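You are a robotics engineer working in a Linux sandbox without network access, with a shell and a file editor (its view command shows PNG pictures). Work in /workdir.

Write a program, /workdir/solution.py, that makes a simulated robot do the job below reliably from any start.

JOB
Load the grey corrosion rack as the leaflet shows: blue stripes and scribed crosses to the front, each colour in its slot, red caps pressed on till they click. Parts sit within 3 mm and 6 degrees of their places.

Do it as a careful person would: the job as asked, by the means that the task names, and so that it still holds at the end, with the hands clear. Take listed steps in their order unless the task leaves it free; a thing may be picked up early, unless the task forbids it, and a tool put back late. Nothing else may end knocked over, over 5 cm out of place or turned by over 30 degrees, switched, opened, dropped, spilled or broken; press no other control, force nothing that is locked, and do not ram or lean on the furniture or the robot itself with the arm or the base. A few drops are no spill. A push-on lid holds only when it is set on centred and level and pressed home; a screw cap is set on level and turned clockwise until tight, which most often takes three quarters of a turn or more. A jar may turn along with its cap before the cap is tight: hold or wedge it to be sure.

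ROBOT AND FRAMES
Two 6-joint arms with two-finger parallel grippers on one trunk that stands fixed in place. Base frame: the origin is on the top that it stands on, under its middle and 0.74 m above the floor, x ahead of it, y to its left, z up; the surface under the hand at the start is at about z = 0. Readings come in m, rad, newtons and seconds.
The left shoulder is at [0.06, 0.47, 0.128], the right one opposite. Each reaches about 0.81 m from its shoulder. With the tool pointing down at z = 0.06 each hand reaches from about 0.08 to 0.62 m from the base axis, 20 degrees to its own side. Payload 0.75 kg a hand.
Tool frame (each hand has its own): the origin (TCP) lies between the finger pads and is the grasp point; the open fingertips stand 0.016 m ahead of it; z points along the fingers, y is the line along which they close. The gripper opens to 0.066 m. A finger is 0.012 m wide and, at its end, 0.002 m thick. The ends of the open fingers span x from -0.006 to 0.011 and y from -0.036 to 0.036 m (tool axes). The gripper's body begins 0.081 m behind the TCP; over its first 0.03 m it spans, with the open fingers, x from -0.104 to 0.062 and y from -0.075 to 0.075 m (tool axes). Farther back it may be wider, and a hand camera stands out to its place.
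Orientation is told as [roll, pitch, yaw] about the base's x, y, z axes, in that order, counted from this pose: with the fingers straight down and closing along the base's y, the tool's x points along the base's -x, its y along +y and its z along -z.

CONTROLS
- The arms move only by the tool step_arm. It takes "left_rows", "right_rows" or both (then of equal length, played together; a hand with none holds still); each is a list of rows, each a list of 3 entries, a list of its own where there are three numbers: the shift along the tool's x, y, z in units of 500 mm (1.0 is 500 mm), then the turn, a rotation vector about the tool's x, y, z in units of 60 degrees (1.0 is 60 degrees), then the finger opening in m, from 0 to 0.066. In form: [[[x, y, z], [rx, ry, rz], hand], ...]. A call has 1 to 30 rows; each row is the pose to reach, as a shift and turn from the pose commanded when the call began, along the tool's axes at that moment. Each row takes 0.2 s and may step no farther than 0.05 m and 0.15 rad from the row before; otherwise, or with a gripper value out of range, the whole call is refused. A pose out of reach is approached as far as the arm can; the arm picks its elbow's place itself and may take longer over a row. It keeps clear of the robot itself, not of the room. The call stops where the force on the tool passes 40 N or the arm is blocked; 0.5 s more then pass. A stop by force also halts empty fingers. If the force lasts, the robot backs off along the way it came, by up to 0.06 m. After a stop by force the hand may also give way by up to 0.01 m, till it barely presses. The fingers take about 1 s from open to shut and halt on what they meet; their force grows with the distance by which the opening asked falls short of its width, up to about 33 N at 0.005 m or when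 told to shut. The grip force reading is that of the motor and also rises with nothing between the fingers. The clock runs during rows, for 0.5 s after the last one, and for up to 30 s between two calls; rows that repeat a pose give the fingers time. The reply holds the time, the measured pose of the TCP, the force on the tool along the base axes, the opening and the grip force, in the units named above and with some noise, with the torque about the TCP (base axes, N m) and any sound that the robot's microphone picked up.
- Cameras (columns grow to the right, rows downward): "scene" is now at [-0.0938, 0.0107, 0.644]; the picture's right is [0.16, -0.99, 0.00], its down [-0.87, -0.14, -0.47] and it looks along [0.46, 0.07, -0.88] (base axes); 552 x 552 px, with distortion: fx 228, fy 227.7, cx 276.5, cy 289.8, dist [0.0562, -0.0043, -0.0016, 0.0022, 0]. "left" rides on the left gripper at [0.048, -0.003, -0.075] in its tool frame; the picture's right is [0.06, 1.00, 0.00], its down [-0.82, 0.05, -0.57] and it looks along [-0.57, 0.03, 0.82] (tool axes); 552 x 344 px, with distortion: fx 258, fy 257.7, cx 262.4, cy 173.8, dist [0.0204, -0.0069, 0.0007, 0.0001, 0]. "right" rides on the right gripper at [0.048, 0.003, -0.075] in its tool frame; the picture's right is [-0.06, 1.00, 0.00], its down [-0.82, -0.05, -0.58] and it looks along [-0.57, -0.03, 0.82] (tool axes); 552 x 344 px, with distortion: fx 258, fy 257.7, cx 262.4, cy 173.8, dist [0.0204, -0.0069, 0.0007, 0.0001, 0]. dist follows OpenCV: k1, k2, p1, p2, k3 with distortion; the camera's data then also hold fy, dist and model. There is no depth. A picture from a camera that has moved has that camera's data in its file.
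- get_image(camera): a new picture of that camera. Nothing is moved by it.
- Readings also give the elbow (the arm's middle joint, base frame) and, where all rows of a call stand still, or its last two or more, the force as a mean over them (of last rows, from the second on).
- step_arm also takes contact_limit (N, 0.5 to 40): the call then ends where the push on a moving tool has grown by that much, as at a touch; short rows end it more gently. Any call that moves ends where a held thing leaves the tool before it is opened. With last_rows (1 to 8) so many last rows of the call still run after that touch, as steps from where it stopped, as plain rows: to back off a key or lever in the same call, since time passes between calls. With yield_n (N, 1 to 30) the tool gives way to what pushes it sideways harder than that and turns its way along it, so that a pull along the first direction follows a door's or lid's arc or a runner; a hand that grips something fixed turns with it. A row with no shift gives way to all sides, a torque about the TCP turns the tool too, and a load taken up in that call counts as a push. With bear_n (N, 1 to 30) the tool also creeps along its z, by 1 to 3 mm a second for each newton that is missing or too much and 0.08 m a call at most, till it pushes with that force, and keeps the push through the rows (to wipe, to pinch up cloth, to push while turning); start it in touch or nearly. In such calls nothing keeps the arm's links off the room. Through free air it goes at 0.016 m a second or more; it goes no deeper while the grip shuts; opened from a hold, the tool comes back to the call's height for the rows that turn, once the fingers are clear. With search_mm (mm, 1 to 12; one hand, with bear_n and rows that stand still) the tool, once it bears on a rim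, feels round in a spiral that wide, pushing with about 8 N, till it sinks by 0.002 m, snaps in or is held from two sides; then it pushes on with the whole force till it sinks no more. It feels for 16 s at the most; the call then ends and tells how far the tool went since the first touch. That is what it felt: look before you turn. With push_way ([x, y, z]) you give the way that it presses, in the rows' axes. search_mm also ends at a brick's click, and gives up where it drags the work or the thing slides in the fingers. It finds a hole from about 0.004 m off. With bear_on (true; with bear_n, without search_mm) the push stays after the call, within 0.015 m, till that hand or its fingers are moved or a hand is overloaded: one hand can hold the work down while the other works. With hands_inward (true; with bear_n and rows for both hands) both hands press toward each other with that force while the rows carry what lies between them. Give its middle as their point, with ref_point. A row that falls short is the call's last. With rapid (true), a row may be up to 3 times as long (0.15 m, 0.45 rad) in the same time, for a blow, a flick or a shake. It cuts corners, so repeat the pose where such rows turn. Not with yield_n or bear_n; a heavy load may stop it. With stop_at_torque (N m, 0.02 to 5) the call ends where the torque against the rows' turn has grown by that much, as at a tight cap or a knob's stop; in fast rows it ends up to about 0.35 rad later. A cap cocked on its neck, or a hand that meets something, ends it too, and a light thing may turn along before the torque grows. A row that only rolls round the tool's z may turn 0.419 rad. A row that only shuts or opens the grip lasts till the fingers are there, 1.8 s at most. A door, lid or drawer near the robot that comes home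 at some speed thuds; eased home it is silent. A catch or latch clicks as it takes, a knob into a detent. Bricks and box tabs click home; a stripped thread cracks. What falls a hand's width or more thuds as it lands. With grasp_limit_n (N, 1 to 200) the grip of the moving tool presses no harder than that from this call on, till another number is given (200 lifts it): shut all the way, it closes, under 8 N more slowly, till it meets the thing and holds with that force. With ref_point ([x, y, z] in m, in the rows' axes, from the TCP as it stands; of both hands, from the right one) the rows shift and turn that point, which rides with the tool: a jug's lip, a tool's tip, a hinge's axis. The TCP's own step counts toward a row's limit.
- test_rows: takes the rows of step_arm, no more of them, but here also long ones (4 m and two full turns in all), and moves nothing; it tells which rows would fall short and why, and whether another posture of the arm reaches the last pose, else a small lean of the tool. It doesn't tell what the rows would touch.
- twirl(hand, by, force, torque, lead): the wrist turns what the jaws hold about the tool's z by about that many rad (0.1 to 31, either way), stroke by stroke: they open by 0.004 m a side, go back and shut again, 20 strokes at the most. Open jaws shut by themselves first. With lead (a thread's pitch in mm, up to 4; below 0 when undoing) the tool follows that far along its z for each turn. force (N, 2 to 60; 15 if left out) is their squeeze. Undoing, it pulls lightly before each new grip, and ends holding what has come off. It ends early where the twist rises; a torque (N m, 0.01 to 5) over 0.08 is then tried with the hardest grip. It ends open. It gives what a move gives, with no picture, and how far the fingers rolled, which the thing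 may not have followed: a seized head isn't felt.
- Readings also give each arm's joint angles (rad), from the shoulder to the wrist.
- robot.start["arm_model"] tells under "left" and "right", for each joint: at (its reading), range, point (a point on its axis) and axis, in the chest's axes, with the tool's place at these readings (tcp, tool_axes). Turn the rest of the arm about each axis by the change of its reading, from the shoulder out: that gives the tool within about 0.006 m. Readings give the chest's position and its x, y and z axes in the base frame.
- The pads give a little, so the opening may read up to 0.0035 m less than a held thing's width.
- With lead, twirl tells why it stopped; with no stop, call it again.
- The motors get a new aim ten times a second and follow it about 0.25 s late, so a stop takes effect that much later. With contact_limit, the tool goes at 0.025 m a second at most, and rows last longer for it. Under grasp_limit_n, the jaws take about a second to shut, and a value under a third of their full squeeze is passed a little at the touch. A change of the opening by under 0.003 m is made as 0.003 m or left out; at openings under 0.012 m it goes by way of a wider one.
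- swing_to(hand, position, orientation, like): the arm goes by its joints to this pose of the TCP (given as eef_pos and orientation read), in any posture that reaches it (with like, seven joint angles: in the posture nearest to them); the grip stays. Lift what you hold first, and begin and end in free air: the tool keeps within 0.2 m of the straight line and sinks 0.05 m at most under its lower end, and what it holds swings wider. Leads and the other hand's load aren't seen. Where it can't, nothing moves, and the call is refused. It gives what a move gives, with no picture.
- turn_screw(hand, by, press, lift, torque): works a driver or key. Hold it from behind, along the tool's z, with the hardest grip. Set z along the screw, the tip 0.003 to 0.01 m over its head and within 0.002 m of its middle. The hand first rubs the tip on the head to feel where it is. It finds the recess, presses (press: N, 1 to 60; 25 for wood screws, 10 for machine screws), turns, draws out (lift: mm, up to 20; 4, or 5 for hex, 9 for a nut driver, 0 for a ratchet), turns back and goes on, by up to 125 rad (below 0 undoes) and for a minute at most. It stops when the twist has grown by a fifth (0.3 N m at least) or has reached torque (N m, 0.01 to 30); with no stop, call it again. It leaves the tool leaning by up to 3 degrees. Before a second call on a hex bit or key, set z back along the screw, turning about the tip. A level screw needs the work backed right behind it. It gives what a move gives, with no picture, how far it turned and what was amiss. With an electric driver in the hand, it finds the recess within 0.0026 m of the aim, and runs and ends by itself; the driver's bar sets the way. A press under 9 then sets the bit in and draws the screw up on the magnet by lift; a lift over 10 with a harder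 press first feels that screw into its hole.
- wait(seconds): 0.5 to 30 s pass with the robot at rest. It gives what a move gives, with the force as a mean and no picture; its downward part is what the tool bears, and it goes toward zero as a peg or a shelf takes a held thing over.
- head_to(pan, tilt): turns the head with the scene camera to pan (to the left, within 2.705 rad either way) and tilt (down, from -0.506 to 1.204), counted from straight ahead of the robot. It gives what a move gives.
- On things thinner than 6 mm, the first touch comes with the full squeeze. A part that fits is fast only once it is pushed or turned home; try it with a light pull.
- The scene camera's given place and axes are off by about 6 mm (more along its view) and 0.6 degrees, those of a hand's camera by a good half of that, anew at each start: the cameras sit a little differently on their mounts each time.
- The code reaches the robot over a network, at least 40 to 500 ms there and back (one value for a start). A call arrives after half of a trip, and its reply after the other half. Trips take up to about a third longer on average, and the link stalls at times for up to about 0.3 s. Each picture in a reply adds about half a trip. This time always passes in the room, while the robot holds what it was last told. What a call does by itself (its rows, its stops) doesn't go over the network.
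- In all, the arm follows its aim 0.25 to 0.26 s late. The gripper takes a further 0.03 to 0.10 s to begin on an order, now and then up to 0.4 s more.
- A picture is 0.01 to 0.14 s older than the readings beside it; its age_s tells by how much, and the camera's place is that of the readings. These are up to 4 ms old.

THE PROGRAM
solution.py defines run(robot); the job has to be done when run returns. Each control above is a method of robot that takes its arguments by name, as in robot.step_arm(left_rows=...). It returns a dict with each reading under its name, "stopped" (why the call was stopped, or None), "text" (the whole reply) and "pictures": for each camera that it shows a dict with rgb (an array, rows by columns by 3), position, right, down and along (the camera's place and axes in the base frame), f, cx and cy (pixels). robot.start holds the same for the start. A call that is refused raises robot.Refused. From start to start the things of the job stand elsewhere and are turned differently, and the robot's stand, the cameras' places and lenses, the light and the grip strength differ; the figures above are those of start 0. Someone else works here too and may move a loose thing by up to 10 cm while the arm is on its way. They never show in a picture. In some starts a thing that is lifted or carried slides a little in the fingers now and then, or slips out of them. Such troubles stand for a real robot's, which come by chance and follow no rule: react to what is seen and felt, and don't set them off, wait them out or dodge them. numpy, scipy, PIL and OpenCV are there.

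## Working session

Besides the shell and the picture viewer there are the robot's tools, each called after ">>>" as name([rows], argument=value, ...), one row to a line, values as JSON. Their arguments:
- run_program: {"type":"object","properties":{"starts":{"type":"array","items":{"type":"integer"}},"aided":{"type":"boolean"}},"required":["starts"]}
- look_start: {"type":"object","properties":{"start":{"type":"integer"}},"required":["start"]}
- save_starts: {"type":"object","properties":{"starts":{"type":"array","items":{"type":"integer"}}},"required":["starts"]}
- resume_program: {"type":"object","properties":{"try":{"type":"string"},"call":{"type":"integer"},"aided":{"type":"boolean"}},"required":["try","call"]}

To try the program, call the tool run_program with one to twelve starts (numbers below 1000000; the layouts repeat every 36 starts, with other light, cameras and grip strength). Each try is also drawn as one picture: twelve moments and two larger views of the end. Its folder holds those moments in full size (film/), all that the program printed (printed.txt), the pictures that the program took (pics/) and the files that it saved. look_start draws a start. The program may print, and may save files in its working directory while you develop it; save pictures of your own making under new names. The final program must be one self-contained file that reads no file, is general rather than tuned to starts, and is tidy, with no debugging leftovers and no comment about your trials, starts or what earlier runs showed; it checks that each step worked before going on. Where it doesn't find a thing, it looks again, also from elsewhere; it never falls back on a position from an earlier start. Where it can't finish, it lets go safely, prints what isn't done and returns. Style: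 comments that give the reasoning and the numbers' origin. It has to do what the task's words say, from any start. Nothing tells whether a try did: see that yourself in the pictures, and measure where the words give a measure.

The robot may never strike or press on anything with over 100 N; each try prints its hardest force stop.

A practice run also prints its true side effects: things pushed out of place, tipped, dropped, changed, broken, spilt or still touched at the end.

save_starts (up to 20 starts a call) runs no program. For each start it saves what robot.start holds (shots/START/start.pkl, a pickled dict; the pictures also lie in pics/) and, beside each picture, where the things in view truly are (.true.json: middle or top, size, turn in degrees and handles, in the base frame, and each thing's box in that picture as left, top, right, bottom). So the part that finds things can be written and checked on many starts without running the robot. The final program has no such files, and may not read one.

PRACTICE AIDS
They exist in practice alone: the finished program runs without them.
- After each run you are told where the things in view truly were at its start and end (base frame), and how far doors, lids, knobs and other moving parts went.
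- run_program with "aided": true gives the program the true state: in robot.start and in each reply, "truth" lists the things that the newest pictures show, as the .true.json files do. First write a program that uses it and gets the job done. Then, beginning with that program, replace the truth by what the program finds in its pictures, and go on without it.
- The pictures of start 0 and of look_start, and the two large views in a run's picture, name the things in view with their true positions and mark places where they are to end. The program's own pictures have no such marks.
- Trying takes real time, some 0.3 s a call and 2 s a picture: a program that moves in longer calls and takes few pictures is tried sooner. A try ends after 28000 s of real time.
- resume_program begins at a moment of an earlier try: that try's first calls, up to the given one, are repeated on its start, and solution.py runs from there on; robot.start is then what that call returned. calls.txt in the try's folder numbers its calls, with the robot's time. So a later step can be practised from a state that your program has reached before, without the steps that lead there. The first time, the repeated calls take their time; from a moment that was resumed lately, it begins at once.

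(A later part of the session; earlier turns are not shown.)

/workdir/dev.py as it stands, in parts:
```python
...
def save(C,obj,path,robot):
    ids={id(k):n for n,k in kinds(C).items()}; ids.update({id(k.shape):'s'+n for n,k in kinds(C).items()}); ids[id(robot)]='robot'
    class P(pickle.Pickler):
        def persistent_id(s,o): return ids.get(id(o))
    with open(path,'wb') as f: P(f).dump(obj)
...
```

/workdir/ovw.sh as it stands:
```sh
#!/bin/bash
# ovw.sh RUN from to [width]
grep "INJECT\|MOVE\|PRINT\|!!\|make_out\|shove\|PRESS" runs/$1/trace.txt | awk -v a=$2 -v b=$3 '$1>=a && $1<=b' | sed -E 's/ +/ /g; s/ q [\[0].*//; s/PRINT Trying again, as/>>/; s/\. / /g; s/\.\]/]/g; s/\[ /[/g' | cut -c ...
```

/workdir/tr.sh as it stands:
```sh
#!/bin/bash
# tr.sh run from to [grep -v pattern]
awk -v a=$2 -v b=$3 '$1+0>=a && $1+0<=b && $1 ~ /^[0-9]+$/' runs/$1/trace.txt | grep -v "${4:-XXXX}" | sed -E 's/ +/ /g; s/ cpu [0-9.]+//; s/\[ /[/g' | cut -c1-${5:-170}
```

>>> run_program(starts=[74,77,80,83])

```text
start 74: the program ran to its end; ended at 2035 s after 1125 calls; force stops 0; side effects: none; picture: runs/047_start74/film.png
truly, at the start (base frame, m): slotted bar middle [0.379, 0.317, 0.011], turned -94.0 degrees; slotted bar middle [0.45, 0.267, 0.011], turned -85.0 degrees; scribed panel middle [0.282, 0.391, 0.051], turned -100.0 degrees; scribed panel middle [0.219, 0.401, 0.051], turned -100.0 degrees; scribed panel middle [0.262, 0.272, 0.051], turned -100.0 degrees; scribed panel middle [0.199, 0.283, 0.051], turned -100.0 degrees; scribed panel middle [0.252, 0.213, 0.051], turned -100.0 degrees; scribed panel middle [0.189, 0.224, 0.051], turned -100.0 degrees; scribed panel middle [0.272, 0.332, 0.051], turned -100.0 degrees;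 scribed panel middle [0.209, 0.342, 0.051], turned -100.0 degrees; rod sample middle [0.207, -0.365, 0.057], turned -88.0 degrees; measuring tube middle [0.364, -0.286, 0.06], turned -88.0 degrees; fog funnel middle [0.563, -0.315, 0.036], turned 74.0 degrees; rod sample middle [0.209, -0.415, 0.057], turned -88.0 degrees; measuring tube middle [0.368, -0.382, 0.06], turned -88.0 degrees; fog funnel middle [0.283, -0.539, 0.036], turned 76.0 degrees
truly, at the end (base frame, m): slotted bar middle [0.304, -0.055, 0.034], turned -90.0 degrees; slotted bar middle [0.238, -0.055, 0.034], turned -90.0 degrees; scribed panel middle [0.247, 0.036, 0.064], turned -90.0 degrees; scribed panel middle [0.313, -0.146, 0.064], turned -90.0 degrees; scribed panel middle [0.313, 0.034, 0.064], turned -90.0 degrees; scribed panel middle [0.247, -0.144, 0.064], turned -90.0 degrees; scribed panel middle [0.247, -0.085, 0.064], turned -90.0 degrees; scribed panel middle [0.313, -0.026, 0.064], turned -90.0 degrees; scribed panel middle [0.313, -0.086, 0.064], turned -90.0 degrees; scribed panel middle [0.247, -0.025, 0.064], turned -90.0 degrees; rod sample middle [0.38, -0.02, 0.07], turned -111.0 degrees; measuring tube middle [0.38, 0.057, 0.073], turned -60.0 degrees; fog funnel middle [0.38, 0.057, 0.12], turned 119.0 degrees; rod sample middle [0.38, -0.09, 0.07], turned -55.0 degrees; measuring tube middle [0.38, -0.167, 0.073], turned -61.0 degrees; fog funnel middle [0.38, -0.167, 0.121], turned 137.0 degrees
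Trying again, as the rod has slid in the fingers. x3; Trying again, as the bar has slid in the fingers. x1; Trying again, as TEST drop of the panel. x3; Trying again, as the black panel lies otherwise than it seemed. x2; The rack is loaded. x1

start 77: the program ran to its end; ended at 3524 s after 1734 calls; force stops 0; side effects: none; picture: runs/047_start77/film.png
truly, at the start (base frame, m): slotted bar middle [0.428, 0.42, 0.011], turned -91.0 degrees; slotted bar middle [0.535, 0.497, 0.011], turned 66.0 degrees; scribed panel middle [0.355, 0.496, 0.051], turned -102.0 degrees; scribed panel middle [0.293, 0.509, 0.051], turned -102.0 degrees; scribed panel middle [0.331, 0.378, 0.051], turned -102.0 degrees; scribed panel middle [0.268, 0.391, 0.051], turned -102.0 degrees; scribed panel middle [0.319, 0.32, 0.051], turned -102.0 degrees; scribed panel middle [0.256, 0.333, 0.051], turned -102.0 degrees; scribed panel middle [0.343, 0.437, 0.051], turned -102.0 degrees; scribed panel middle [0.281, 0.45, 0.051], turned -102.0 degrees; rod sample middle [0.219, -0.224, 0.057], turned -95.0 degrees; measuring tube middle [0.385, -0.166, 0.06], turned -95.0 degrees; fog funnel middle [0.311, -0.405, 0.036], turned 118.0 degrees; rod sample middle [0.214, -0.274, 0.057], turned -95.0 degrees; measuring tube middle [0.376, -0.262, 0.06], turned -95.0 degrees; masking cap middle [0.213, -0.105, 0.018], turned -148.0 degrees
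truly, at the end (base frame, m): slotted bar middle [0.288, 0.096, 0.034], turned -90.0 degrees; slotted bar middle [0.354, 0.095, 0.034], turned -90.0 degrees; scribed panel middle [0.363, 0.065, 0.064], turned -90.0 degrees; scribed panel middle [0.363, 0.005, 0.064], turned -90.0 degrees; scribed panel middle [0.363, 0.126, 0.064], turned -90.0 degrees; scribed panel middle [0.363, 0.185, 0.064], turned -90.0 degrees; scribed panel middle [0.2, -0.043, 0.001], turned -168.0 degrees; scribed panel middle [0.411, 0.404, 0.001], turned -81.0 degrees; scribed panel middle [0.281, 0.45, 0.051], turned -102.0 degrees; measuring tube middle [0.43, 0.207, 0.073], turned 179.0 degrees; fog funnel middle [0.43, 0.207, 0.12], turned -151.0 degrees; rod sample middle [0.43, 0.13, 0.07], turned -179.0 degrees; measuring tube middle [0.43, -0.017, 0.073], turned -89.0 degrees; fog funnel middle [0.43, -0.017, 0.12], turned -29.0 degrees; corrosion rack middle [0.36, 0.095, 0.026], turned -90.0 degrees; funnel board middle [0.301, -0.206, 0.018], turned -95.0 degrees
Trying again, as the cap does not go into its seat. x2; Trying again, as the cap is not home in its seat. x1; Trying again, as the tube lies otherwise than it seemed. x1; Trying again, as the bar is not where it was. x1; Trying again, as TEST drop of the panel. x3; Trying again, as the yellow panel has slid in the fingers. x2; Trying again, as the green panel was taken by the wrong end. x1; Trying again, as the green panel is not where it was. x1; Trying again, as a move of the left arm was refused: it found no way t x83; Trying again, as the right arm was stopped: a row was out of its reach x1

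start 80: the program ran to its end; ended at 6080 s after 2488 calls; force stops 0; side effects: none; picture: runs/047_start80/film.png
truly, at the start (base frame, m): slotted bar middle [0.41, 0.428, 0.011], turned -93.0 degrees; slotted bar middle [0.517, 0.342, 0.011], turned -94.0 degrees; scribed panel middle [0.341, 0.482, 0.051], turned -88.0 degrees; scribed panel middle [0.277, 0.48, 0.051], turned -88.0 degrees; scribed panel middle [0.346, 0.362, 0.051], turned -88.0 degrees; scribed panel middle [0.282, 0.36, 0.051], turned -88.0 degrees; scribed panel middle [0.348, 0.302, 0.051], turned -88.0 degrees; scribed panel middle [0.284, 0.3, 0.051], turned -88.0 degrees; scribed panel middle [0.343, 0.422, 0.051], turned -88.0 degrees; scribed panel middle [0.279, 0.42, 0.051], turned -88.0 degrees; rod sample middle [0.307, -0.27, 0.057], turned -92.0 degrees; measuring tube middle [0.47, -0.203, 0.06], turned -92.0 degrees; fog funnel middle [0.157, -0.316, 0.036], turned -169.0 degrees; rod sample middle [0.305, -0.32, 0.057], turned -92.0 degrees; measuring tube middle [0.466, -0.299, 0.06], turned -92.0 degrees; fog funnel middle [0.371, -0.343, 0.046], turned 0.0 degrees
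truly, at the end (base frame, m): slotted bar middle [0.288, 0.095, 0.034], turned -90.0 degrees; slotted bar middle [0.354, 0.095, 0.034], turned -90.0 degrees; scribed panel middle [0.364, 0.064, 0.064], turned -90.0 degrees; scribed panel middle [0.364, 0.005, 0.064], turned -90.0 degrees; scribed panel middle [0.297, 0.065, 0.064], turned -90.0 degrees; scribed panel middle [0.364, 0.125, 0.064], turned -90.0 degrees; scribed panel middle [0.364, 0.184, 0.064], turned -90.0 degrees; scribed panel middle [0.297, 0.004, 0.064], turned -90.0 degrees; scribed panel middle [0.318, 0.395, 0.031], turned -92.0 degrees; scribed panel middle [0.297, 0.125, 0.064], turned -90.0 degrees; rod sample middle [0.43, 0.13, 0.07], turned 15.0 degrees; measuring tube middle [0.43, -0.017, 0.073], turned -75.0 degrees; fog funnel middle [0.43, 0.207, 0.12], turned -33.0 degrees; rod sample middle [0.43, 0.06, 0.07], turned -45.0 degrees; measuring tube middle [0.43, 0.207, 0.073], turned -59.0 degrees; fog funnel middle [0.43, -0.017, 0.12], turned 15.0 degrees
Trying again, as the funnel is not where it was. x1; Trying again, as TEST drop of the panel. x3; Trying again, as the black panel is not where it was. x5; Trying again, as no hand can bring a panel to its seat. x5; Not done: panels of the front row. x1

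start 83: the program ran to its end; ended at 2721 s after 1438 calls; force stops 0; side effects: none; picture: runs/047_start83/film.png
truly, at the start (base frame, m): slotted bar middle [0.372, 0.256, 0.011], turned -88.0 degrees; slotted bar middle [0.485, 0.232, 0.011], turned -98.0 degrees; scribed panel middle [0.241, 0.28, 0.051], turned -110.0 degrees; scribed panel middle [0.181, 0.302, 0.051], turned -110.0 degrees; scribed panel middle [0.2, 0.167, 0.051], turned -110.0 degrees; scribed panel middle [0.14, 0.189, 0.051], turned -110.0 degrees; scribed panel middle [0.18, 0.11, 0.051], turned -110.0 degrees; scribed panel middle [0.12, 0.132, 0.051], turned -110.0 degrees; scribed panel middle [0.221, 0.223, 0.051], turned -110.0 degrees; scribed panel middle [0.161, 0.245, 0.051], turned -110.0 degrees; rod sample middle [0.26, -0.435, 0.057], turned -89.0 degrees; measuring tube middle [0.418, -0.358, 0.06], turned -89.0 degrees; fog funnel middle [0.448, -0.568, 0.036], turned -96.0 degrees; rod sample middle [0.261, -0.485, 0.057], turned -89.0 degrees; measuring tube middle [0.42, -0.454, 0.06], turned -89.0 degrees; fog funnel middle [0.633, -0.296, 0.036], turned 114.0 degrees
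truly, at the end (base frame, m): slotted bar middle [0.354, -0.104, 0.034], turned -90.0 degrees; slotted bar middle [0.288, -0.105, 0.034], turned -90.0 degrees; scribed panel middle [0.364, -0.134, 0.064], turned -90.0 degrees; scribed panel middle [0.364, -0.195, 0.064], turned -90.0 degrees; scribed panel middle [0.364, -0.013, 0.064], turned -90.0 degrees; scribed panel middle [0.298, -0.194, 0.064], turned -90.0 degrees; scribed panel middle [0.298, -0.135, 0.064], turned -90.0 degrees; scribed panel middle [0.364, -0.075, 0.064], turned -90.0 degrees; scribed panel middle [0.297, -0.015, 0.064], turned -90.0 degrees; scribed panel middle [0.298, -0.075, 0.064], turned -90.0 degrees; rod sample middle [0.43, -0.14, 0.07], turned -58.0 degrees; measuring tube middle [0.43, 0.007, 0.073], turned -45.0 degrees; fog funnel middle [0.43, 0.007, 0.12], turned -41.0 degrees; rod sample middle [0.43, -0.07, 0.07], turned -41.0 degrees; measuring tube middle [0.43, -0.217, 0.073], turned -59.0 degrees; fog funnel middle [0.43, -0.217, 0.12], turned 91.0 degrees
Trying again, as the rod has slid in the fingers. x1; Trying again, as the tube lies otherwise than it seemed. x1; Trying again, as TEST drop of the panel. x3; Trying again, as the fingers closed to 3 mm on the black panel. x1; Trying again, as the green panel is not where it was. x1; Trying again, as the yellow panel lies otherwise than it seemed. x3; Trying again, as the green panel has slid in the fingers. x2; Trying again, as the stand is not where it was. x2; Trying again, as the yellow panel has slid in the fingers. x3; Trying again, as the red panel has slid in the fingers. x1
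```

```bash
cd /workdir; ./ovw.sh 047_start77 500 1000 140 | uniq -f2 -c | cut -c4- | head -60
```

```text
   1  536 830 >> the bar is not where it was.
   1  558 865 make_out bar 0.90 [538.6 495.2 11.8] [0.0, 0.0, 1.0] cpu 12.6
   1  561 881 MOVE left bar [539 496 1] -> [356 96 23] cost 2.9 (g0.4 pick 0.2 put 2.3) slant 0 cam high open 50 depth 29
   1  587 930 MOVE left bar [433 419 0] -> [290 96 23] cost 0.8 (g0.4 pick 0.3 put 0.1) slant 0 cam high open 50 depth 29
   1  618 976 MOVE left red panel [294 509 14] -> [352 6 30] cost 3.0 (g1.0 pick 0.0 put 2.0) slant 30 cam high open 28 depth 7
   1  646 1022 MOVE left black panel [347 438 14] -> [352 66 29] cost 0.9 (g0.0 pick 0.1 put 0.7) slant 0 cam high open 28 depth 9
   1  657 1045 INJECT black panel [348 421 127] [2 -18 34]
   1  659 1048 >> TEST drop of the panel.
   1  677 1081 make_out black panel 0.32 [414.5 403.6 1.7] [0.99, 0.15, -0.0] cpu 11.7
   1  686 1105 make_out black panel 0.05 [334.3 133.2 24 ] [0.4, 0.91, 0.0] cpu 14.2
   1  695 1132 make_out black panel 0.51 [352.7 107.8 24 ] [-0.01, 1.0, 0.0] cpu 12.4
   1  707 1164 make_out black panel 0.10 [345.2 436.5 51.6] [-0.0, 0.0, 1.0] seat cpu 11.7
   1  716 1189 make_out black panel 0.08 [338 27.9 24 ] [-0.47, -0.88, 0.0] cpu 14.6
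   1  728 1228 make_out black panel 0.38 [352.9 156.7 24 ] [0.01, -1.0, -0.0] cpu 12.9
   1  740 1258 make_out black panel 0.51 [353.1 167.7 24 ] [-0.0, 1.0, 0.0] cpu 14.6
   1  752 1290 make_out black panel 0.13 [815.4 514.8 1 ] [-0.0, 1.0, 0.0] cpu 5.4
   1  767 1319 make_out black panel 0.58 [778 678.6 21.7] [-0.01, 1.0, 0.0] cpu 5.0
   1  779 1345 make_out black panel 0.62 [353.5 133.8 24 ] [0.0, 1.0, 0.0] cpu 13.7
   1  779 1345 MOVE left black panel [357 495 14] -> [352 66 29] cost 0.9 (g0.0 pick 0.2 put 0.7) slant 0 cam high open 28 depth 9
   1  789 1379 INJECT black panel [357 494 102] [-3 -4 10]
   1  791 1382 >> TEST drop of the panel.
   1  806 1410 make_out black panel 0.70 [358.7 503 59.1] [0.05, 0.24, 0.97] seat askew cpu 9.1
   1  815 1435 make_out black panel 0.47 [352.7 89.6 24 ] [-0.01, 1.0, -0.0] cpu 15.2
   1  824 1462 make_out black panel 0.52 [352.7 117.6 24 ] [-0.01, -1.0, -0.0] cpu 12.5
   1  833 1487 make_out black panel 0.40 [328.7 174 49.6] [0.01, -1.0, 0.09] cpu 13.8
   1  842 1512 make_out black panel 0.45 [414.4 403.5 1.3] [0.99, 0.15, 0.0] cpu 10.8
   1  854 1545 make_out black panel 0.15 [310.3 8.1 24 ] [-0.6, 0.8, -0.0] cpu 13.4
   1  863 1571 make_out black panel 0.27 [354.7 145.5 24 ] [0.39, 0.92, -0.0] cpu 12.9
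   1  875 1602 make_out black panel 0.48 [352.4 90.9 24 ] [0.01, 1.0, 0.0] cpu 12.2
   1  884 1633 make_out black panel 0.11 [331.6 32.4 24 ] [0.0, -1.0, 0.0] cpu 10.4
   1  893 1658 make_out black panel 0.00 [477 -593.4 1 ] [-1.0, -0.01, 0.0] cpu 4.1
   1  905 1679 make_out black panel 0.29 [360.3 162.5 24 ] [0.23, 0.97, -0.0] cpu 14.0
   1  917 1714 make_out black panel 0.00 [648.1 -585.5 99.5] [-0.37, 0.9, 0.23] cpu 4.8
   1  932 1743 make_out black panel 0.49 [353.5 189.7 24 ] [0.01, -1.0, -0.0] cpu 14.3
   1  950 1786 make_out black panel 0.00 [337.1 391.2 26.8] [0.19, 0.98, 0.02] cpu 11.2
   1  959 1810 make_out black panel 0.18 [783.1 470.6 0.9] [0.0, -1.0, -0.0] cpu 5.4
   1  971 1836 make_out black panel 0.50 [351.9 81.7 26.4] [0.0, 1.0, -0.01] cpu 10.5
   1  983 1870 make_out black panel 0.00 [418.7 154 24 ] [-0.61, 0.79, 0.0] cpu 11.1
   1  998 1907 make_out black panel 0.44 [284.8 191.2 24 ] [0.12, 0.99, 0.0] cpu 12.0
```

```bash
cd /workdir && ./ovw.sh 047_start80 400 1300 130 | grep -v "make_out" | head -40; grep "make_out" runs/047_start80/trace.txt | sed -E 's/ +/ /g' | cut -c1-100 | awk 'NR<=22'
```

```text
 420 761 MOVE left bar [408 427 -0] -> [285 95 23] cost 1.1 (g0.8 pick 0.3 put 0.0) slant 0 cam high open 50 depth 29
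 448 809 MOVE left red panel [275 480 13] -> [347 4 30] cost 2.9 (g1.0 pick 0.1 put 1.8) slant 30 cam high open 28 depth 7
 475 863 MOVE left black panel [341 422 13] -> [347 65 30] cost 0.8 (g0.0 pick 0.1 put 0.7) slant 0 cam high open 28 depth 9
 485 885 INJECT black panel [340 396 133] [-0 -26 41]
 487 888 >> TEST drop of the panel.
 502 919 MOVE left black panel [339 481 14] -> [347 65 30] cost 0.9 (g0.0 pick 0.1 put 0.7) slant 0 cam high open 28 depth 9
 512 954 INJECT black panel [338 482 112] [1 1 20]
 514 957 >> TEST drop of the panel.
 529 988 MOVE left black panel [337 483 22] -> [347 65 30] cost 0.9 (g0.1 pick 0.1 put 0.7) slant 10 cam low open 28 depth 9
 558 1050 MOVE left green panel [282 300 14] -> [348 124 30] cost 0.8 (g0.0 pick 0.0 put 0.7) slant 0 cam high open 28 depth 9
 567 1066 INJECT green panel [283 302 117] [2 4 24]
 569 1069 >> TEST drop of the panel.
 584 1099 MOVE left green panel [278 358 14] -> [348 124 30] cost 0.8 (g0.0 pick 0.1 put 0.7) slant 0 cam high open 28 depth 9
 610 1151 MOVE left yellow panel [344 304 14] -> [348 184 29] cost 3.3 (g0.0 pick 0.1 put 3.3) slant 0 cam high open 28 depth 5
 636 1195 MOVE left green panel [281 302 23] -> [281 4 30] cost 0.4 (g0.2 pick 0.0 put 0.1) slant 20 cam low open 28 depth 15
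 666 1243 MOVE left yellow panel [342 363 14] -> [281 65 30] cost 1.6 (g1.5 pick 0.1 put 0.0) slant 0 cam high open 28 depth 15
 694 1288 MOVE left red panel [275 420 14] -> [282 125 30] cost 0.1 (g0.0 pick 0.1 put 0.0) slant 0 cam high open 28 depth 15
 722 1334 MOVE left black panel [338 394 31] -> [282 184 29] cost 0.7 (g0.7 pick 0.1 put 0.0) slant 20 cam high open 28 depth 15
 726 1341 >> the black panel is not where it was.
 929 1893 >> no hand can bring a panel to its seat.
 984 2042 MOVE left black panel [350 153 24] -> [282 184 30] cost 9.7 (g6.1 pick 2.6 put 1.1) slant 60 cam low open 64 depth 9
 989 2073 >> the black panel is not where it was.
1065 2283 MOVE left black panel [350 150 24] -> [282 184 31] cost 10.8 (g7.5 pick 2.4 put 0.9) slant 60 cam high open 58 depth 9
1070 2310 >> the black panel is not where it was.
 321 580 make_out funnel 0.78 [ 365.6 -344.4 46.3] [-0.0, 0.0, 1.0] cpu 5.6
 502 919 make_out black panel 0.77 [340. 393.9 68.7] [0.04, -0.0, 1.0] cpu 14.0
 529 988 make_out black panel 0.69 [334.9 474.9 58. ] [-0.07, -0.22, 0.97] seat askew cpu 10.6
 584 1099 make_out green panel 0.84 [282.7 291. 59.8] [0.03, -0.24, 0.97] seat askew cpu 8.7
 740 1369 make_out black panel 0.00 [306.3 427.8 1. ] [-0.48, 0.88, -0.0] cpu 12.7
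 752 1403 make_out black panel 0.49 [348.5 163.4 25.4] [-0.0, -1.0, 0.0] cpu 12.4
 761 1430 make_out black panel 0.56 [349. 187.4 25.2] [-0.0, -1.0, -0.02] cpu 12.7
 770 1457 make_out black panel 0.07 [403.4 224. 1. ] [-1.0, -0.0, 0.0] cpu 14.9
 785 1499 make_out black panel 0.55 [348.3 109. 26.9] [0.0, -1.0, -0.02] cpu 14.1
 794 1528 make_out black panel 0.49 [348.7 113.5 24. ] [-0.0, -1.0, 0.0] cpu 12.0
 806 1565 make_out black panel 0.05 [401.5 201.9 24. ] [-0.87, -0.49, 0.0] cpu 13.7
 818 1603 make_out black panel 0.00 [343.9 177.6 23.9] [-0.45, -0.89, 0.01] cpu 13.3
 827 1637 make_out black panel 0.25 [398.5 68.1 24.1] [0.97, 0.23, 0.02] cpu 10.7
 839 1672 make_out black panel 0.00 [347.8 224.3 1. ] [-0.97, 0.24, -0.0] cpu 14.3
 854 1715 make_out black panel 0.54 [348.8 183.6 25.7] [-0.02, 1.0, 0.02] cpu 12.1
 866 1752 make_out black panel 0.00 [ 652.8 -545.1 0.9] [0.0, 1.0, 0.0] cpu 5.9
 878 1780 make_out black panel 0.48 [348.7 89.4 24. ] [0.01, 1.0, -0.0] cpu 10.8
 887 1806 make_out black panel 0.00 [ 442.1 -611.7 1. ] [0.98, 0.2, 0.0] cpu 4.5
 899 1836 make_out black panel 0.43 [348.6 -25.5 24. ] [0.0, 1.0, 0.0] cpu 10.7
 942 1920 make_out black panel 0.55 [349.1 187.6 24. ] [-0.0, -1.0, -0.0] cpu 11.9
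 951 1947 make_out black panel 0.00 [308.8 449.7 1. ] [0.1, -0.99, 0.0] cpu 8.7
 963 1980 make_out black panel 0.35 [348.9 188.5 23.3] [0.01, -1.0, -0.02] cpu 14.3
```

```bash
cd /workdir && cat > m4.py <<'E'
import sys
from PIL import Image
ims=[Image.open('runs/%s/ov/%04d.jpg'%(a.split(':')[0],int(a.split(':')[1]))) for a in sys.argv[1:]]
w,h=736,459
W=Image.new('RGB',(2*w,h*((len(ims)+1)//2)))
for i,m in enumerate(ims): m.thumbnail((w,h)); W.paste(m,((i%2)*w,(i//2)*h))
W.save('v/a.png')
E
ls runs/047_start77/ov | awk -F. '$1>=659 && $1<=780' | tr '\n' ' '; ls runs/047_start80/ov | awk -F. '$1>=487 && $1<=503 || $1>=720 && $1<=742' | tr '\n' ' '; ./tr.sh 047_start77 659 680 ' line ' 130 | head -40
```

```text
0664.jpg 0668.jpg 0671.jpg 0674.jpg 0677.jpg 0680.jpg 0683.jpg 0686.jpg 0689.jpg 0692.jpg 0695.jpg 0698.jpg 0701.jpg 0704.jpg 0707.jpg 0710.jpg 0713.jpg 0716.jpg 0719.jpg 0722.jpg 0725.jpg 0728.jpg 0731.jpg 0734.jpg 0737.jpg 0740.jpg 0743.jpg 0746.jpg 0749.jpg 0752.jpg 0755.jpg 0758.jpg 0761.jpg 0764.jpg 0767.jpg 0770.jpg 0773.jpg 0776.jpg 0779.jpg 0492.jpg 0496.jpg 0499.jpg 0502.jpg 0721.jpg 0722.jpg 0726.jpg 0730.jpg 0734.jpg 0737.jpg 0740.jpg  659 1048 fingers 0 -> 0.0
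 659 1048 PRINT Trying again, as TEST drop of the panel.
 659 1048 RECOVER
 660 1049 fingers 0 -> 0.0
 664 1060 fit rack 1v 0.88 [-1.5 -0.6 0.1 0. -0.1 -0.3]
 664 1060 fit tray 1v 0.66 [-2. -2.1 0. -0. 0. -0.8]
 664 1060 fit stand 1v 0.74 [-4.8 -1.7 -0. 0. -0. -1.4]
 664 1060 fit black panel 1v 0.03 [-0. 1.1 -0. -0. 0. -0. ]
 664 1060 fit stand 1v 0.74 [-4.8 -1.7 -0. 0. -0. -1.4]
 664 1060 recognise stand 0.78 [303.4 413.1 -0. ] [-0. -0. 1.]
 664 1060 recognise stand 0.13 [334.3 20.8 0. ] [0. 0. 1.]
 664 1060 recognise stand 0.79 [303.4 413.2 -0. ] [-0. -0. 1.]
 666 1068 fingers 66 -> 66.0
 668 1069 fit stand 1v 0.74 [-1.6 -0.5 0.3 0. 0. 0.7]
 668 1069 inspect stand -> True
 668 1069 try_guesses stand -> True
 668 1069 track_down stand -> True
 668 1069 recognise black panel 1.25 [282.9 119.8 24. ] [-0. -1. -0.]
 668 1069 recognise black panel 0.51 [386.4 206.8 24. ] [1. 0.2 0. ]
 677 1081 recognise black panel 0.75 [315.1 262.4 24. ] [0. -1. -0.]
 677 1081 recognise black panel 0.64 [352.5 152.5 24. ] [0.1 1. -0. ]
 677 1081 recognise black panel 1.60 [451.8 409.2 1.1] [-1. -0.2 -0. ]
 677 1081 recognise black panel 0.87 [277.1 266.2 24. ] [-0. -1. -0.]
 677 1081 recognise black panel 0.64 [442.3 250.1 24. ] [-0. -1. 0.]
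 677 1081 make_out black panel 0.32 [414.5 403.6 1.7] [0.99, 0.15, -0.0]
 677 1081 look_round black panel -> 0.32
```

```bash
cd /workdir && cat src/p5_find.py
```

```text
from p4_vision import *


# ----------------------------------------------------------------------------------------------
# Finding things in one picture
# ----------------------------------------------------------------------------------------------

TABLE_LOW, TABLE_HIGH = np.array([0.0, -0.72]), np.array([0.8, 0.72])    # the part that is searched
ON_LEVEL = (0.02, 0.02, 0.3 * MM, 0.002, 0.002, 0.3)       # free to slide and turn, but resting


FLIPS = ((1, 1, 1), (1, -1, -1), (-1, -1, 1), (-1, 1, -1))    # half turns about a thing's own axes
VOTE_WEIGHT = 1.5


def on_table(points):
    return ((points[..., :2] > TABLE_LOW) & (points[..., :2] < TABLE_HIGH)).all(-1)


def support(things, point):
    """The flat thing under this point (None for the table), and the height of its top."""
    for thing in things:
        top = {RACK: RACK_TOP, TRAY: TRAY_TOP}.get(thing.kind)
        if top and np.all(np.abs(apply(inv(thing.T), point)[:2]) < thing.shape.boxes[0][1, :2]):
            return thing, top * MM
    return None, 0.0


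def group_of(thing, things):
    """The thing, with those that sit in it so snugly that their edges show its place too."""
    snug = {STAND: PANEL, RACK: BAR}.get(thing.kind)
    return [thing] + [t for t in things if t.carrier is thing and t.seat and t.kind is snug]


def blobs(view, mask, kind):
    """Middles of the patches in the mask that could be a thing of this kind, largest first."""
    joined = cv2.morphologyEx((mask & view.free).astype(np.uint8), cv2.MORPH_CLOSE, np.ones((3, 3)))
    _, _, stats, centres = cv2.connectedComponentsWithStats(joined)
    height = apply(kind.rests[0], kind.shape.middle)[2]
    sides = np.sort(np.ptp(kind.shape.corners, axis=0))
    found = []
    for area, uv in zip(stats[1:, cv2.CC_STAT_AREA], centres[1:]):
        point = view.on_level(uv, height)[0]
        scale = view.focal[0] / ((point - view.eye) @ view.T[:3, 2])
        if on_table(point) and 0.08 < area / (sides[1] * sides[2] * scale ** 2) < 5:
            found.append((area, tuple(uv)))
    return [np.array(uv) for _, uv in sorted(found, reverse=True)]


def coverage(view, thing, others):
    """How much of the thing's outline in the picture is filled with its colour."""
    if thing.colour is None:
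        return 0.5
    points = np.vstack([apply(thing.T, hull.mean(0) + share * (hull - hull.mean(0)))
                        for hull in thing.shape.hulls for share in (0.2, 0.45, 0.7)])
    shown = view.sees(view.project(points))
    for other in others + view.limbs:
        if other is not thing and other is not thing.carrier:
            back = inv(other.T)
            shown &= ~other.shape.hides(apply(back, points), apply(back, view.eye))
    return view.lookup(view.colours[thing.colour], view.project(points))[shown].sum() / (shown.sum() + 1)


def showing(view, thing, others):
    """1 if enough of the thing's edges are in plain view to judge by, else less."""
    edges = len(thing.shape.edges(apply(inv(thing.T), view.eye))[0])
    return min(1, len(view.edges_of(thing, others)[0]) / (0.3 * edges))


def plausibility(view, thing, others, sunk=False):
    """Less than 1 if little of the thing shows, or if it would be stuck in another. The models
    have no holes, so a part that may have sunk into one is allowed a fifth of itself in there."""
    skin = apply(thing.T, thing.kind.skin)
    stuck = any((other.shape.distance(apply(inv(other.T), skin)) < -4 * MM - other.doubt / 2).mean() > 0.2 * sunk
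                for other in others if other.carrier is not thing)
    return showing(view, thing, others) * (0.4 if stuck else 1)


def footings(view, kind, others, uv):
    """Each resting pose with each top that a thing at this pixel may have under it. Near the edge
    of the tray or the rack that may be the table as well."""
    around = 8 * MM * np.array([(0, 0, 0), (1, 0, 0), (-1, 0, 0), (0, 1, 0), (0, -1, 0)])
    for rest in kind.rests:
        points = view.on_level(uv, apply(rest, kind.shape.middle)[2] + 0.01) + around
        tops = [support([] if kind in (RACK, TRAY, STAND, LEAFLET) else others, point) for point in points]
        yield from product([rest], dict.fromkeys(tops))


def recognise(view, thing, things, uv, reach):
    """Try each way in which the thing can rest near this pixel; keep the best, return its score."""
    kind, group = thing.kind, group_of(thing, things)
    others = [t for t in things if t is not thing]
    step, results = 10 * DEG, []
    for rest, (carrier, level) in footings(view, kind, others, uv):
        middle = apply(rest, kind.shape.middle)
        point = view.on_level(uv, middle[2] + level)[0]
        upright, trials = kind.turned and abs(rest[2, 2]) > 0.9, []
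        for yaw in [0] if upright else np.arange(-kind.swivel * DEG, kind.swivel * DEG, step):
            thing.put(at(*point, yaw) @ at(*-middle) @ rest, carrier)
            trials.append((search(view, group, others, reach), thing.T))
        scores = np.array([score for score, _ in trials])
        peaks = np.flatnonzero(maximum_filter(scores, 3, mode="wrap") == scores)
        for T in [trials[k][1] for k in peaks[np.argsort(-scores[peaks])[:4]]]:
            thing.put(T, carrier)
            search(view, group, others, reach / 3, [0] if upright else np.linspace(-step, step, 5) / 2)
            score = fit([view], group, others, at(*thing.middle), ON_LEVEL)[0] / 2
            score = (score + view.best_shift(group, others, 1)[0]) * plausibility(view, thing, others)
            # From afar, a standing funnel looks much like one that lies a little farther off.
            results.append((score * (1.15 if upright and kind is FUNNEL else 1), thing.T, carrier))
    score, T, carrier = max(results, key=lambda result: result[0])
    thing.put(T, carrier)
    return score


def discover(view, thing, things, tries=3):
    """Look for the thing at the largest patches of its colour, with all that could be taken for it
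    blanked out. Returns a score, pose and carrier for each patch, the best first."""
    alike = {CAP: (FUNNEL, PANEL), BAR: (TRAY,), PANEL: (CAP, FUNNEL, STAND)}.get(thing.kind, ())
    others = [t for t in things if t is not thing and t.carrier is not thing]
    known = [t for t in others if t.kind in (thing.kind, *alike)]
    # The leaflet has pictures of all parts. Only a funnel is tall enough to show in front of it.
    known += [Thing(LEAFLET, t.T @ at(z=0.07 * (thing.kind is FUNNEL))) for t in others if t.kind is LEAFLET]
    if thing.colour:
        mask = view.colours["bright" if thing.kind is BAR else thing.colour] > (0.3 if thing.kind is CAP else 0.5)
    else:
        mask = view.unexplained(others)
    mask &= ~view.covered_by(known + [Thing(MOUNTS, STANDING)], 2)
    view, results = view.without(known), []
    for uv in blobs(view, mask, thing.kind)[:tries]:
        score = recognise(view, thing, things, uv, max(0.6 * thing.shape.radius, 0.012))
        results.append((score, thing.T, thing.carrier))
    return sorted(results, key=lambda result: -result[0])


def votes(view, thing, others, points):
    """For each point: 1 if the picture speaks for the thing being there, -1 if against, else 0."""
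    # Closing fills in a panel's cross. A colour that another thing accounts for tells nothing.
    size = int(4 * MM * view.focal[0] / np.linalg.norm(points.mean(0) - view.eye)) + 2
    image = 2 * cv2.morphologyEx(view.colours[thing.colour], cv2.MORPH_CLOSE, np.ones((size, size))) - 1
    alike = view.covered_by([t for t in others if t.colour == thing.colour or t.kind is LEAFLET], 1)
    uv = view.project(points)
    found = view.lookup(np.where(alike, image.clip(None, 0), image), uv) * view.sees(uv)
    for other in others + view.limbs:
        behind = np.flatnonzero(view.lookup(view.covered_by([other]), uv) & (found != 0))
        back = inv(other.T)
        found[behind[other.shape.hides(apply(back, points[behind]), apply(back, view.eye))]] = 0
    return found


def outlined(view, kind, turns, middles, blur):
    """For many poses at once: how much of the outline lies on edges of the same direction."""
    points, tangents = kind.shape.edges(np.array([9.0, 0, 0]))
    every = slice(None, None, len(points) // 40 + 1)
    if kind.turned:
        side = np.cross(turns[:, :, 2], view.eye - middles)
        side /= np.linalg.norm(side, axis=1, keepdims=True)
        turns = np.stack([np.cross(side, turns[:, :, 2]), side, turns[:, :, 2]], 2)
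    uv, ahead = (view.project((p[every] - kind.shape.middle) @ turns.transpose(0, 2, 1) + middles[:, None])
                 .reshape(len(turns), -1, 2) for p in (points, points + MM * tangents))
    (dx, dy), (c, s) = (ahead - uv).T, view.lookup(view.evidence(None, blur)[..., :2], uv).T * view.sees(uv).T
    found = (c * (dy * dy - dx * dx) - 2 * s * dx * dy) / (np.hypot(dx, dy) + 1e-6)
    return found.mean(0) * np.linalg.norm(view.eye - middles, axis=1) / (MM * view.focal[0])


def locate(views, thing, things, spot, homes, reach=0.05):
    """Poses in which a part may have come to lie: in any way within reach of the spot, or caught
    askew at one of these homes. The pictures vote for the cells of a grid by colour. Random poses
    then climb to where their outline lies on edges and the area they show gathers the most votes."""
    others, shape, random = [t for t in things if t is not thing], thing.shape, np.random.default_rng(0)
    cell = (reach + shape.radius) / 32
    corner, size = np.r_[spot[:2] - 32 * cell, 0], (65, 65, int((max(spot[2], 0.05) + shape.radius) / cell) + 5)
    points = corner + cell * np.indices(size).reshape(3, -1).T
    inside = np.any([t.shape.distance(apply(inv(t.T), points)) < -3 * MM for t in others
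                     if np.linalg.norm(t.middle - spot) < t.shape.radius + 0.2] + [points[:, 2] < 0], 0)
    grids = [np.where(inside, -0.5, votes(view, thing, others, points) if thing.kind in VIVID else 0.0) for view in views]
    grids = [gaussian_filter(grid.reshape(size), 0.5) for grid in grids]
    views = [view.without_edges(others) for view in views]
    skin = random.permutation(thing.kind.skin)[:60]
    normals = np.array([shape.distance(skin + d) - shape.distance(skin - d) for d in np.eye(3) * 3 * MM]).T
    normals = np.array([(1, 0, 0) if thing.kind is PANEL else unit(normal) for normal in normals])
    skin = 0.95 * (skin - shape.middle)

    def score(turns, middles, blur):
        cells, total = (skin @ turns.transpose(0, 2, 1) + middles[:, None] - corner) / cell, 0
        for view, grid in zip(views, grids):
            way = ((view.eye - middles)[:, None] @ turns)[:, 0]
            area = np.abs(way @ normals.T) / np.linalg.norm(way, axis=1)[:, None]
            total = total + VOTE_WEIGHT * (map_coordinates(grid, cells.T, order=1, cval=-1).T * area).mean(1)
            total += outlined(view, thing.kind, turns, middles, blur)
        return total

    def climb(turns, middles):
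        for blur, longest in ((5, 0.4), (3, 0.2), (2, 0.1)):
            scores = score(turns, middles, blur)
            for _ in range(25):
                kept = np.argsort(-scores)[:np.clip(len(scores) * 24 // 25, 150, 2500)]
                turns, middles, scores = turns[kept], middles[kept], scores[kept]
                steps = random.normal(0, longest, (2, len(middles), 3)) * 0.15 ** random.random((2, len(middles), 1))
                tried = Rotation.from_rotvec(steps[0]).as_matrix() @ turns, middles + steps[1] * shape.radius / 2
                new = score(*tried, blur)
                better = new > scores
                turns[better], middles[better], scores[better] = tried[0][better], tried[1][better], new[better]
        for _ in range(4):
            k = scores.argmax()
            # The outline is much the same with the part turned end over end, or back to front.
            yield from (pose(turns[k] * flip, middles[k]) @ at(*-shape.middle) for flip in FLIPS[:4 - 2 * thing.kind.turned])
            scores[(np.linalg.norm(middles - middles[k], axis=1) < 0.1 * shape.radius)
                   & (np.abs(turns[:, :, 2] @ turns[k][:, 2]) > 0.99)] = -np.inf

    chance = (sum(grids).ravel().clip(0) ** 4 + 1e-3) * ~inside * np.exp(-(((points - spot) / reach) ** 2).sum(1) / 2)
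    middles = points[random.choice(len(points), 10000, p=chance / chance.sum())]
    found = list(climb(Rotation.random(len(middles), random_state=0).as_matrix(), middles))
    for home in homes:
        if np.linalg.norm((home[:3, 3] - spot)[:2]) < 2 * reach:
            tilts = random.normal(0, {PANEL: (0.5, 0.1, 0.05), BAR: 0.07}.get(thing.kind, 0.3), (800, 3))
            turns = home[:3, :3] @ Rotation.from_rotvec(tilts).as_matrix()
            found += climb(turns, home[:3, 3] + turns @ shape.middle + random.uniform(0, 0.02, (800, 1)) * UP)
    return found


def borne_out(views, thing, things, freedom):
    """Fit a part's pose and tell how well the pictures bear it out: by how many more of its edge
    points are found than missed, which a mostly hidden pose cannot win, and by their share."""
    others = [t for t in things if t is not thing]
    share = fit(views, [thing], things, at(*thing.middle), freedom, (6, 4, 3, 2, 1.5, 1.5))[0]
    if thing.kind in (ROD, TUBE) and abs(thing.T[2, 2]) < 0.5:
        # Edges that run on past its ends belong to something longer.
        beyond = [Thing(thing.kind, thing.T @ at(z=way * thing.shape.radius)) for way in (1.8, -1.8)]
        share -= max(0.25, *(fit(views, [t], others, t.T, spread(0.5, 0.5), [1.5])[0] for t in beyond)) - 0.25
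    if thing.kind in VIVID:
        share *= min(1, np.median([coverage(view, thing, others) for view in views]) / 0.5)
    if thing.kind is BAR and np.nansum([slotted(view, thing, others) for view in views]) < 0:
        share *= 0.6
    share *= np.sort([plausibility(view, thing, others, True) for view in views])[-2:].mean()
    share *= apply(thing.T, thing.shape.corners)[:, 2].min() > -4 * MM
    return (share - 0.45) * (sum(len(view.edges_of(thing, things)[0]) for view in views) + 5), share


def unspun(T):
    """A round part's pose with its y axis level, which the grasps for it count on."""
    return T @ at(yaw=heading(T[2, :3]) + np.pi)


def laid_down(thing, things):
    """The pose in which the thing rests on the top below it that is nearest to its present one."""
    T = unspun(thing.T) if thing.kind.turned else thing.T
    rest = max(thing.kind.rests, key=lambda rest: rest[2, :3] @ T[2, :3])
    turn = Rotation.align_vectors([T[2, :3]], [rest[2, :3]])[0].as_matrix()
    height = support(things, thing.middle)[1] + apply(rest, thing.shape.middle)[2]
    return pose(T[:3, :3] @ turn, (*thing.middle[:2], height)) @ at(*-thing.shape.middle)


def rolled_over(T, things):
    """The poses of a bar at T if it has rolled onto a side or onto its top."""
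    middle = apply(T, BAR.shape.middle)
    spot = at(*middle[:2], support(things, middle)[1], heading(T[:3, 1]) - np.pi / 2)
    return [spot @ rolled(roll) for roll in (90, -90, 180)]


def samples(view, image, thing, points, others):
    """The image's values at these points of the thing (mm); nan where they are hidden."""
    points = apply(thing.T, np.array(points) * MM)
    uv = view.project(points)
    shown = view.sees(uv)
    for other in others:
        back = inv(other.T)
        shown &= ~other.shape.hides(apply(back, points), apply(back, view.eye))
    return np.where(shown, view.lookup(image, uv), np.nan)


def average(values):
    """Mean of the values that are known; nan if too few are."""
    return np.nanmean(values) if np.isfinite(values).mean() > 0.3 else np.nan


def sample(view, image, thing, points, others):
    return average(samples(view, image, thing, points, others))


def read_stripe(view, bar, others):
    """Turn the bar's frame so that the blue stripe is at its front. If the face towards the camera
    is plain, the stripe is on the other one."""
    side = np.sign(apply(inv(bar.T), view.eye)[0])
    blue = sample(view, view.colours["blue"], bar, [(16 * side, y, 13) for y in range(-100, 101, 5)], others)
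    if not (abs(unit(view.eye - bar.middle) @ bar.T[:3, 0]) > 0.2 and abs(blue - 0.35) > 0.15):
        return False
    if (blue > 0.35) != (side < 0):
        bar.T = bar.T @ at(yaw=np.pi)
    return True


def plain_spots(x):
    """Points (mm) on this face of a panel's upper half that are well clear of the cross."""
    return [(x, y, z) for y, z in (*product((-4, 0, 4), (60, 65, 70)), *product((-20, -16, 16, 20), (42, 45, 48)))]


def crossed(view, panel, others, x=-1):
    """Above 0 if this face of the panel shows the cross, below 0 if it is plain, nan if the picture
    cannot tell. The cross is the only thing on a panel that has much blue in it."""
    if x * unit(view.eye - panel.middle) @ panel.T[:3, 0] < 0.25:
        return np.nan
    cross = [(x, 0.73 * s * d, 46.5 + d) for s, d in product((1, -1), range(-16, 17, 2))]
    blue, others = cv2.dilate(view.rgb[..., 2], np.ones((3, 3))), others + view.limbs
    return sample(view, blue, panel, cross, others) / sample(view, blue, panel, plain_spots(x), others) - 1.25


def slotted(view, bar, others):
    """Above 0 if the bar's top shows its slots, below 0 if it is plain, nan if the picture cannot
    tell. In shade the slots differ from the rest by only 10 %, but a plain face is even to 3 %."""
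    if unit(view.eye - bar.middle) @ bar.T[:3, 2] < 0.25:
        return np.nan
    slots = np.array([(x, y + d, 22) for x, y, d in product((-1, 2), SLOT_Y, range(-20, 21, 4))])
    (front, middle, rear), blue = ([samples(view, image, bar, slots + (x, 0, 0), others + view.limbs) for x in (-7, 0, 7)]
                                   for image in (np.log(view.rgb.sum(-1) + 12), view.colours["blue"]))
    return average(np.abs(middle - (front + rear) / 2) - np.max(blue, 0)) - 0.06


def flips(thing):
    """The four poses of a panel or a bar that have the same outline, its present one first."""
    centred = thing.T @ at(*thing.shape.middle)
    return [centred @ pose(np.diag(flip)) @ at(*-thing.shape.middle) for flip in FLIPS]


def orient(views, thing, things):
    """Give a panel or a bar the one of its flips that agrees best with its marks."""
    marked, results = crossed if thing.kind is PANEL else slotted, []
    for thing.T in flips(thing):
        evidence = np.nansum([marked(view, thing, things) for view in views])
        results.append((evidence + 0.02 * thing.T[2, 2] + 0.02 * (not results), thing.T))
    thing.T = max(results, key=lambda result: result[0])[1]


def read_panel(view, panel, others):
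    """Read a standing panel's colour, and turn its frame so that the cross is at its front."""
    x = np.sign(apply(inv(panel.T), view.eye)[0])
    shares = [sample(view, view.colours[name], panel, plain_spots(x), others) for name in PANEL_COLOURS]
    cross = crossed(view, panel, others, x)
    if not np.max(shares) > 0.4 or np.isnan(cross):
        return False
    panel.colour = PANEL_COLOURS[np.argmax(shares)]
    if (cross > 0) != (x < 0):
        panel.T = panel.T @ at(yaw=np.pi)
    return True
```

```bash
cd /workdir && python m4.py 047_start77:671 047_start77:674 047_start77:677 047_start77:779; grep -n "def set_colours" -A32 src/p4_vision.py
```

```text
93:    def set_colours(self, table):
94-        """Colours are judged as ratios to the table's, which takes out cast and exposure.
95-        The bounds lie between the clusters that the things' pixels form in these ratios."""
96-        r, g, b = np.moveaxis(np.log((self.rgb + 4) / (table + 4)), -1, 0).astype(np.float32)
97-        u, v, light = r - g, g - b, np.log((self.rgb.sum(-1) + 12) / (table.sum() + 12))
98-        c = self.colours
99-        c["red"] = ramp(u, 0.25, 0.65) * ramp(0.45 * u - v, -0.1, 0.05)
100-        c["orange"] = ramp(u - 0.2 * v, 0.27, 0.4) * ramp(v - 0.45 * u, 0, 0.15) * ramp(u + v, 0.7, 1.1)
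101-        c["yellow"] = ramp(v, 0.5, 0.9) * ramp(-u, -0.5, -0.38)
102-        c["green"] = ramp(-u, 0.15, 0.45) * ramp(v, 0, 0.15)
103-        c["blue"] = ramp(-v, 0.22, 0.4)
104-        c["black"] = ramp(-light, 0.8, 1.2) * ramp(-np.hypot(u, v), -0.55, -0.4)
105-        c["grey"] = ramp(-v, 0.025, 0.07) * ramp(-light, 0.08, 0.25) * ramp(light, -1.5, -1.2)
106-        c["cream"] = ramp(u + v, 0.06, 0.12) * ramp(-u - v, -0.4, -0.3) * ramp(light, -0.3, -0.1)
107-        c["white"] = ramp(light, -0.1, 0.4)
108-        c["bright"] = ramp(light, 0.12, 0.28)
109-        c["panel"] = np.max([c[name] for name in PANEL_COLOURS], 0)
110-        c["wood or panel"] = np.maximum(c["panel"], ramp(u + v, 0.2, 0.4) * ramp(-light, 0.2, 0.5))
111-
112-    def edges_of(self, thing, others):
113-        """The thing's edge points that show: in the base frame, as pixels, and their normals."""
114-        T = thing.T
115-        points, tangents = thing.shape.edges(apply(inv(T), self.eye))
116-        points, tangents = apply(T, points), tangents @ T[:3, :3].T
117-        uv = self.project(points)
118-        shown = self.sees(uv) & ((points - self.eye) @ self.T[:3, 2] > 0.02)
119-        way = thing.middle - self.eye
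120-        reach = thing.shape.radius / np.linalg.norm(way)
121-        for other in {thing, *others, *self.limbs}:
122-            to_other = other.middle - self.eye
123-            if angle(way, to_other) < 1.5 * (reach + other.shape.radius / np.linalg.norm(to_other)):
124-                back = inv(other.T)
125-                shown[shown] = ~other.shape.hides(apply(back, points[shown]), apply(back, self.eye))
```

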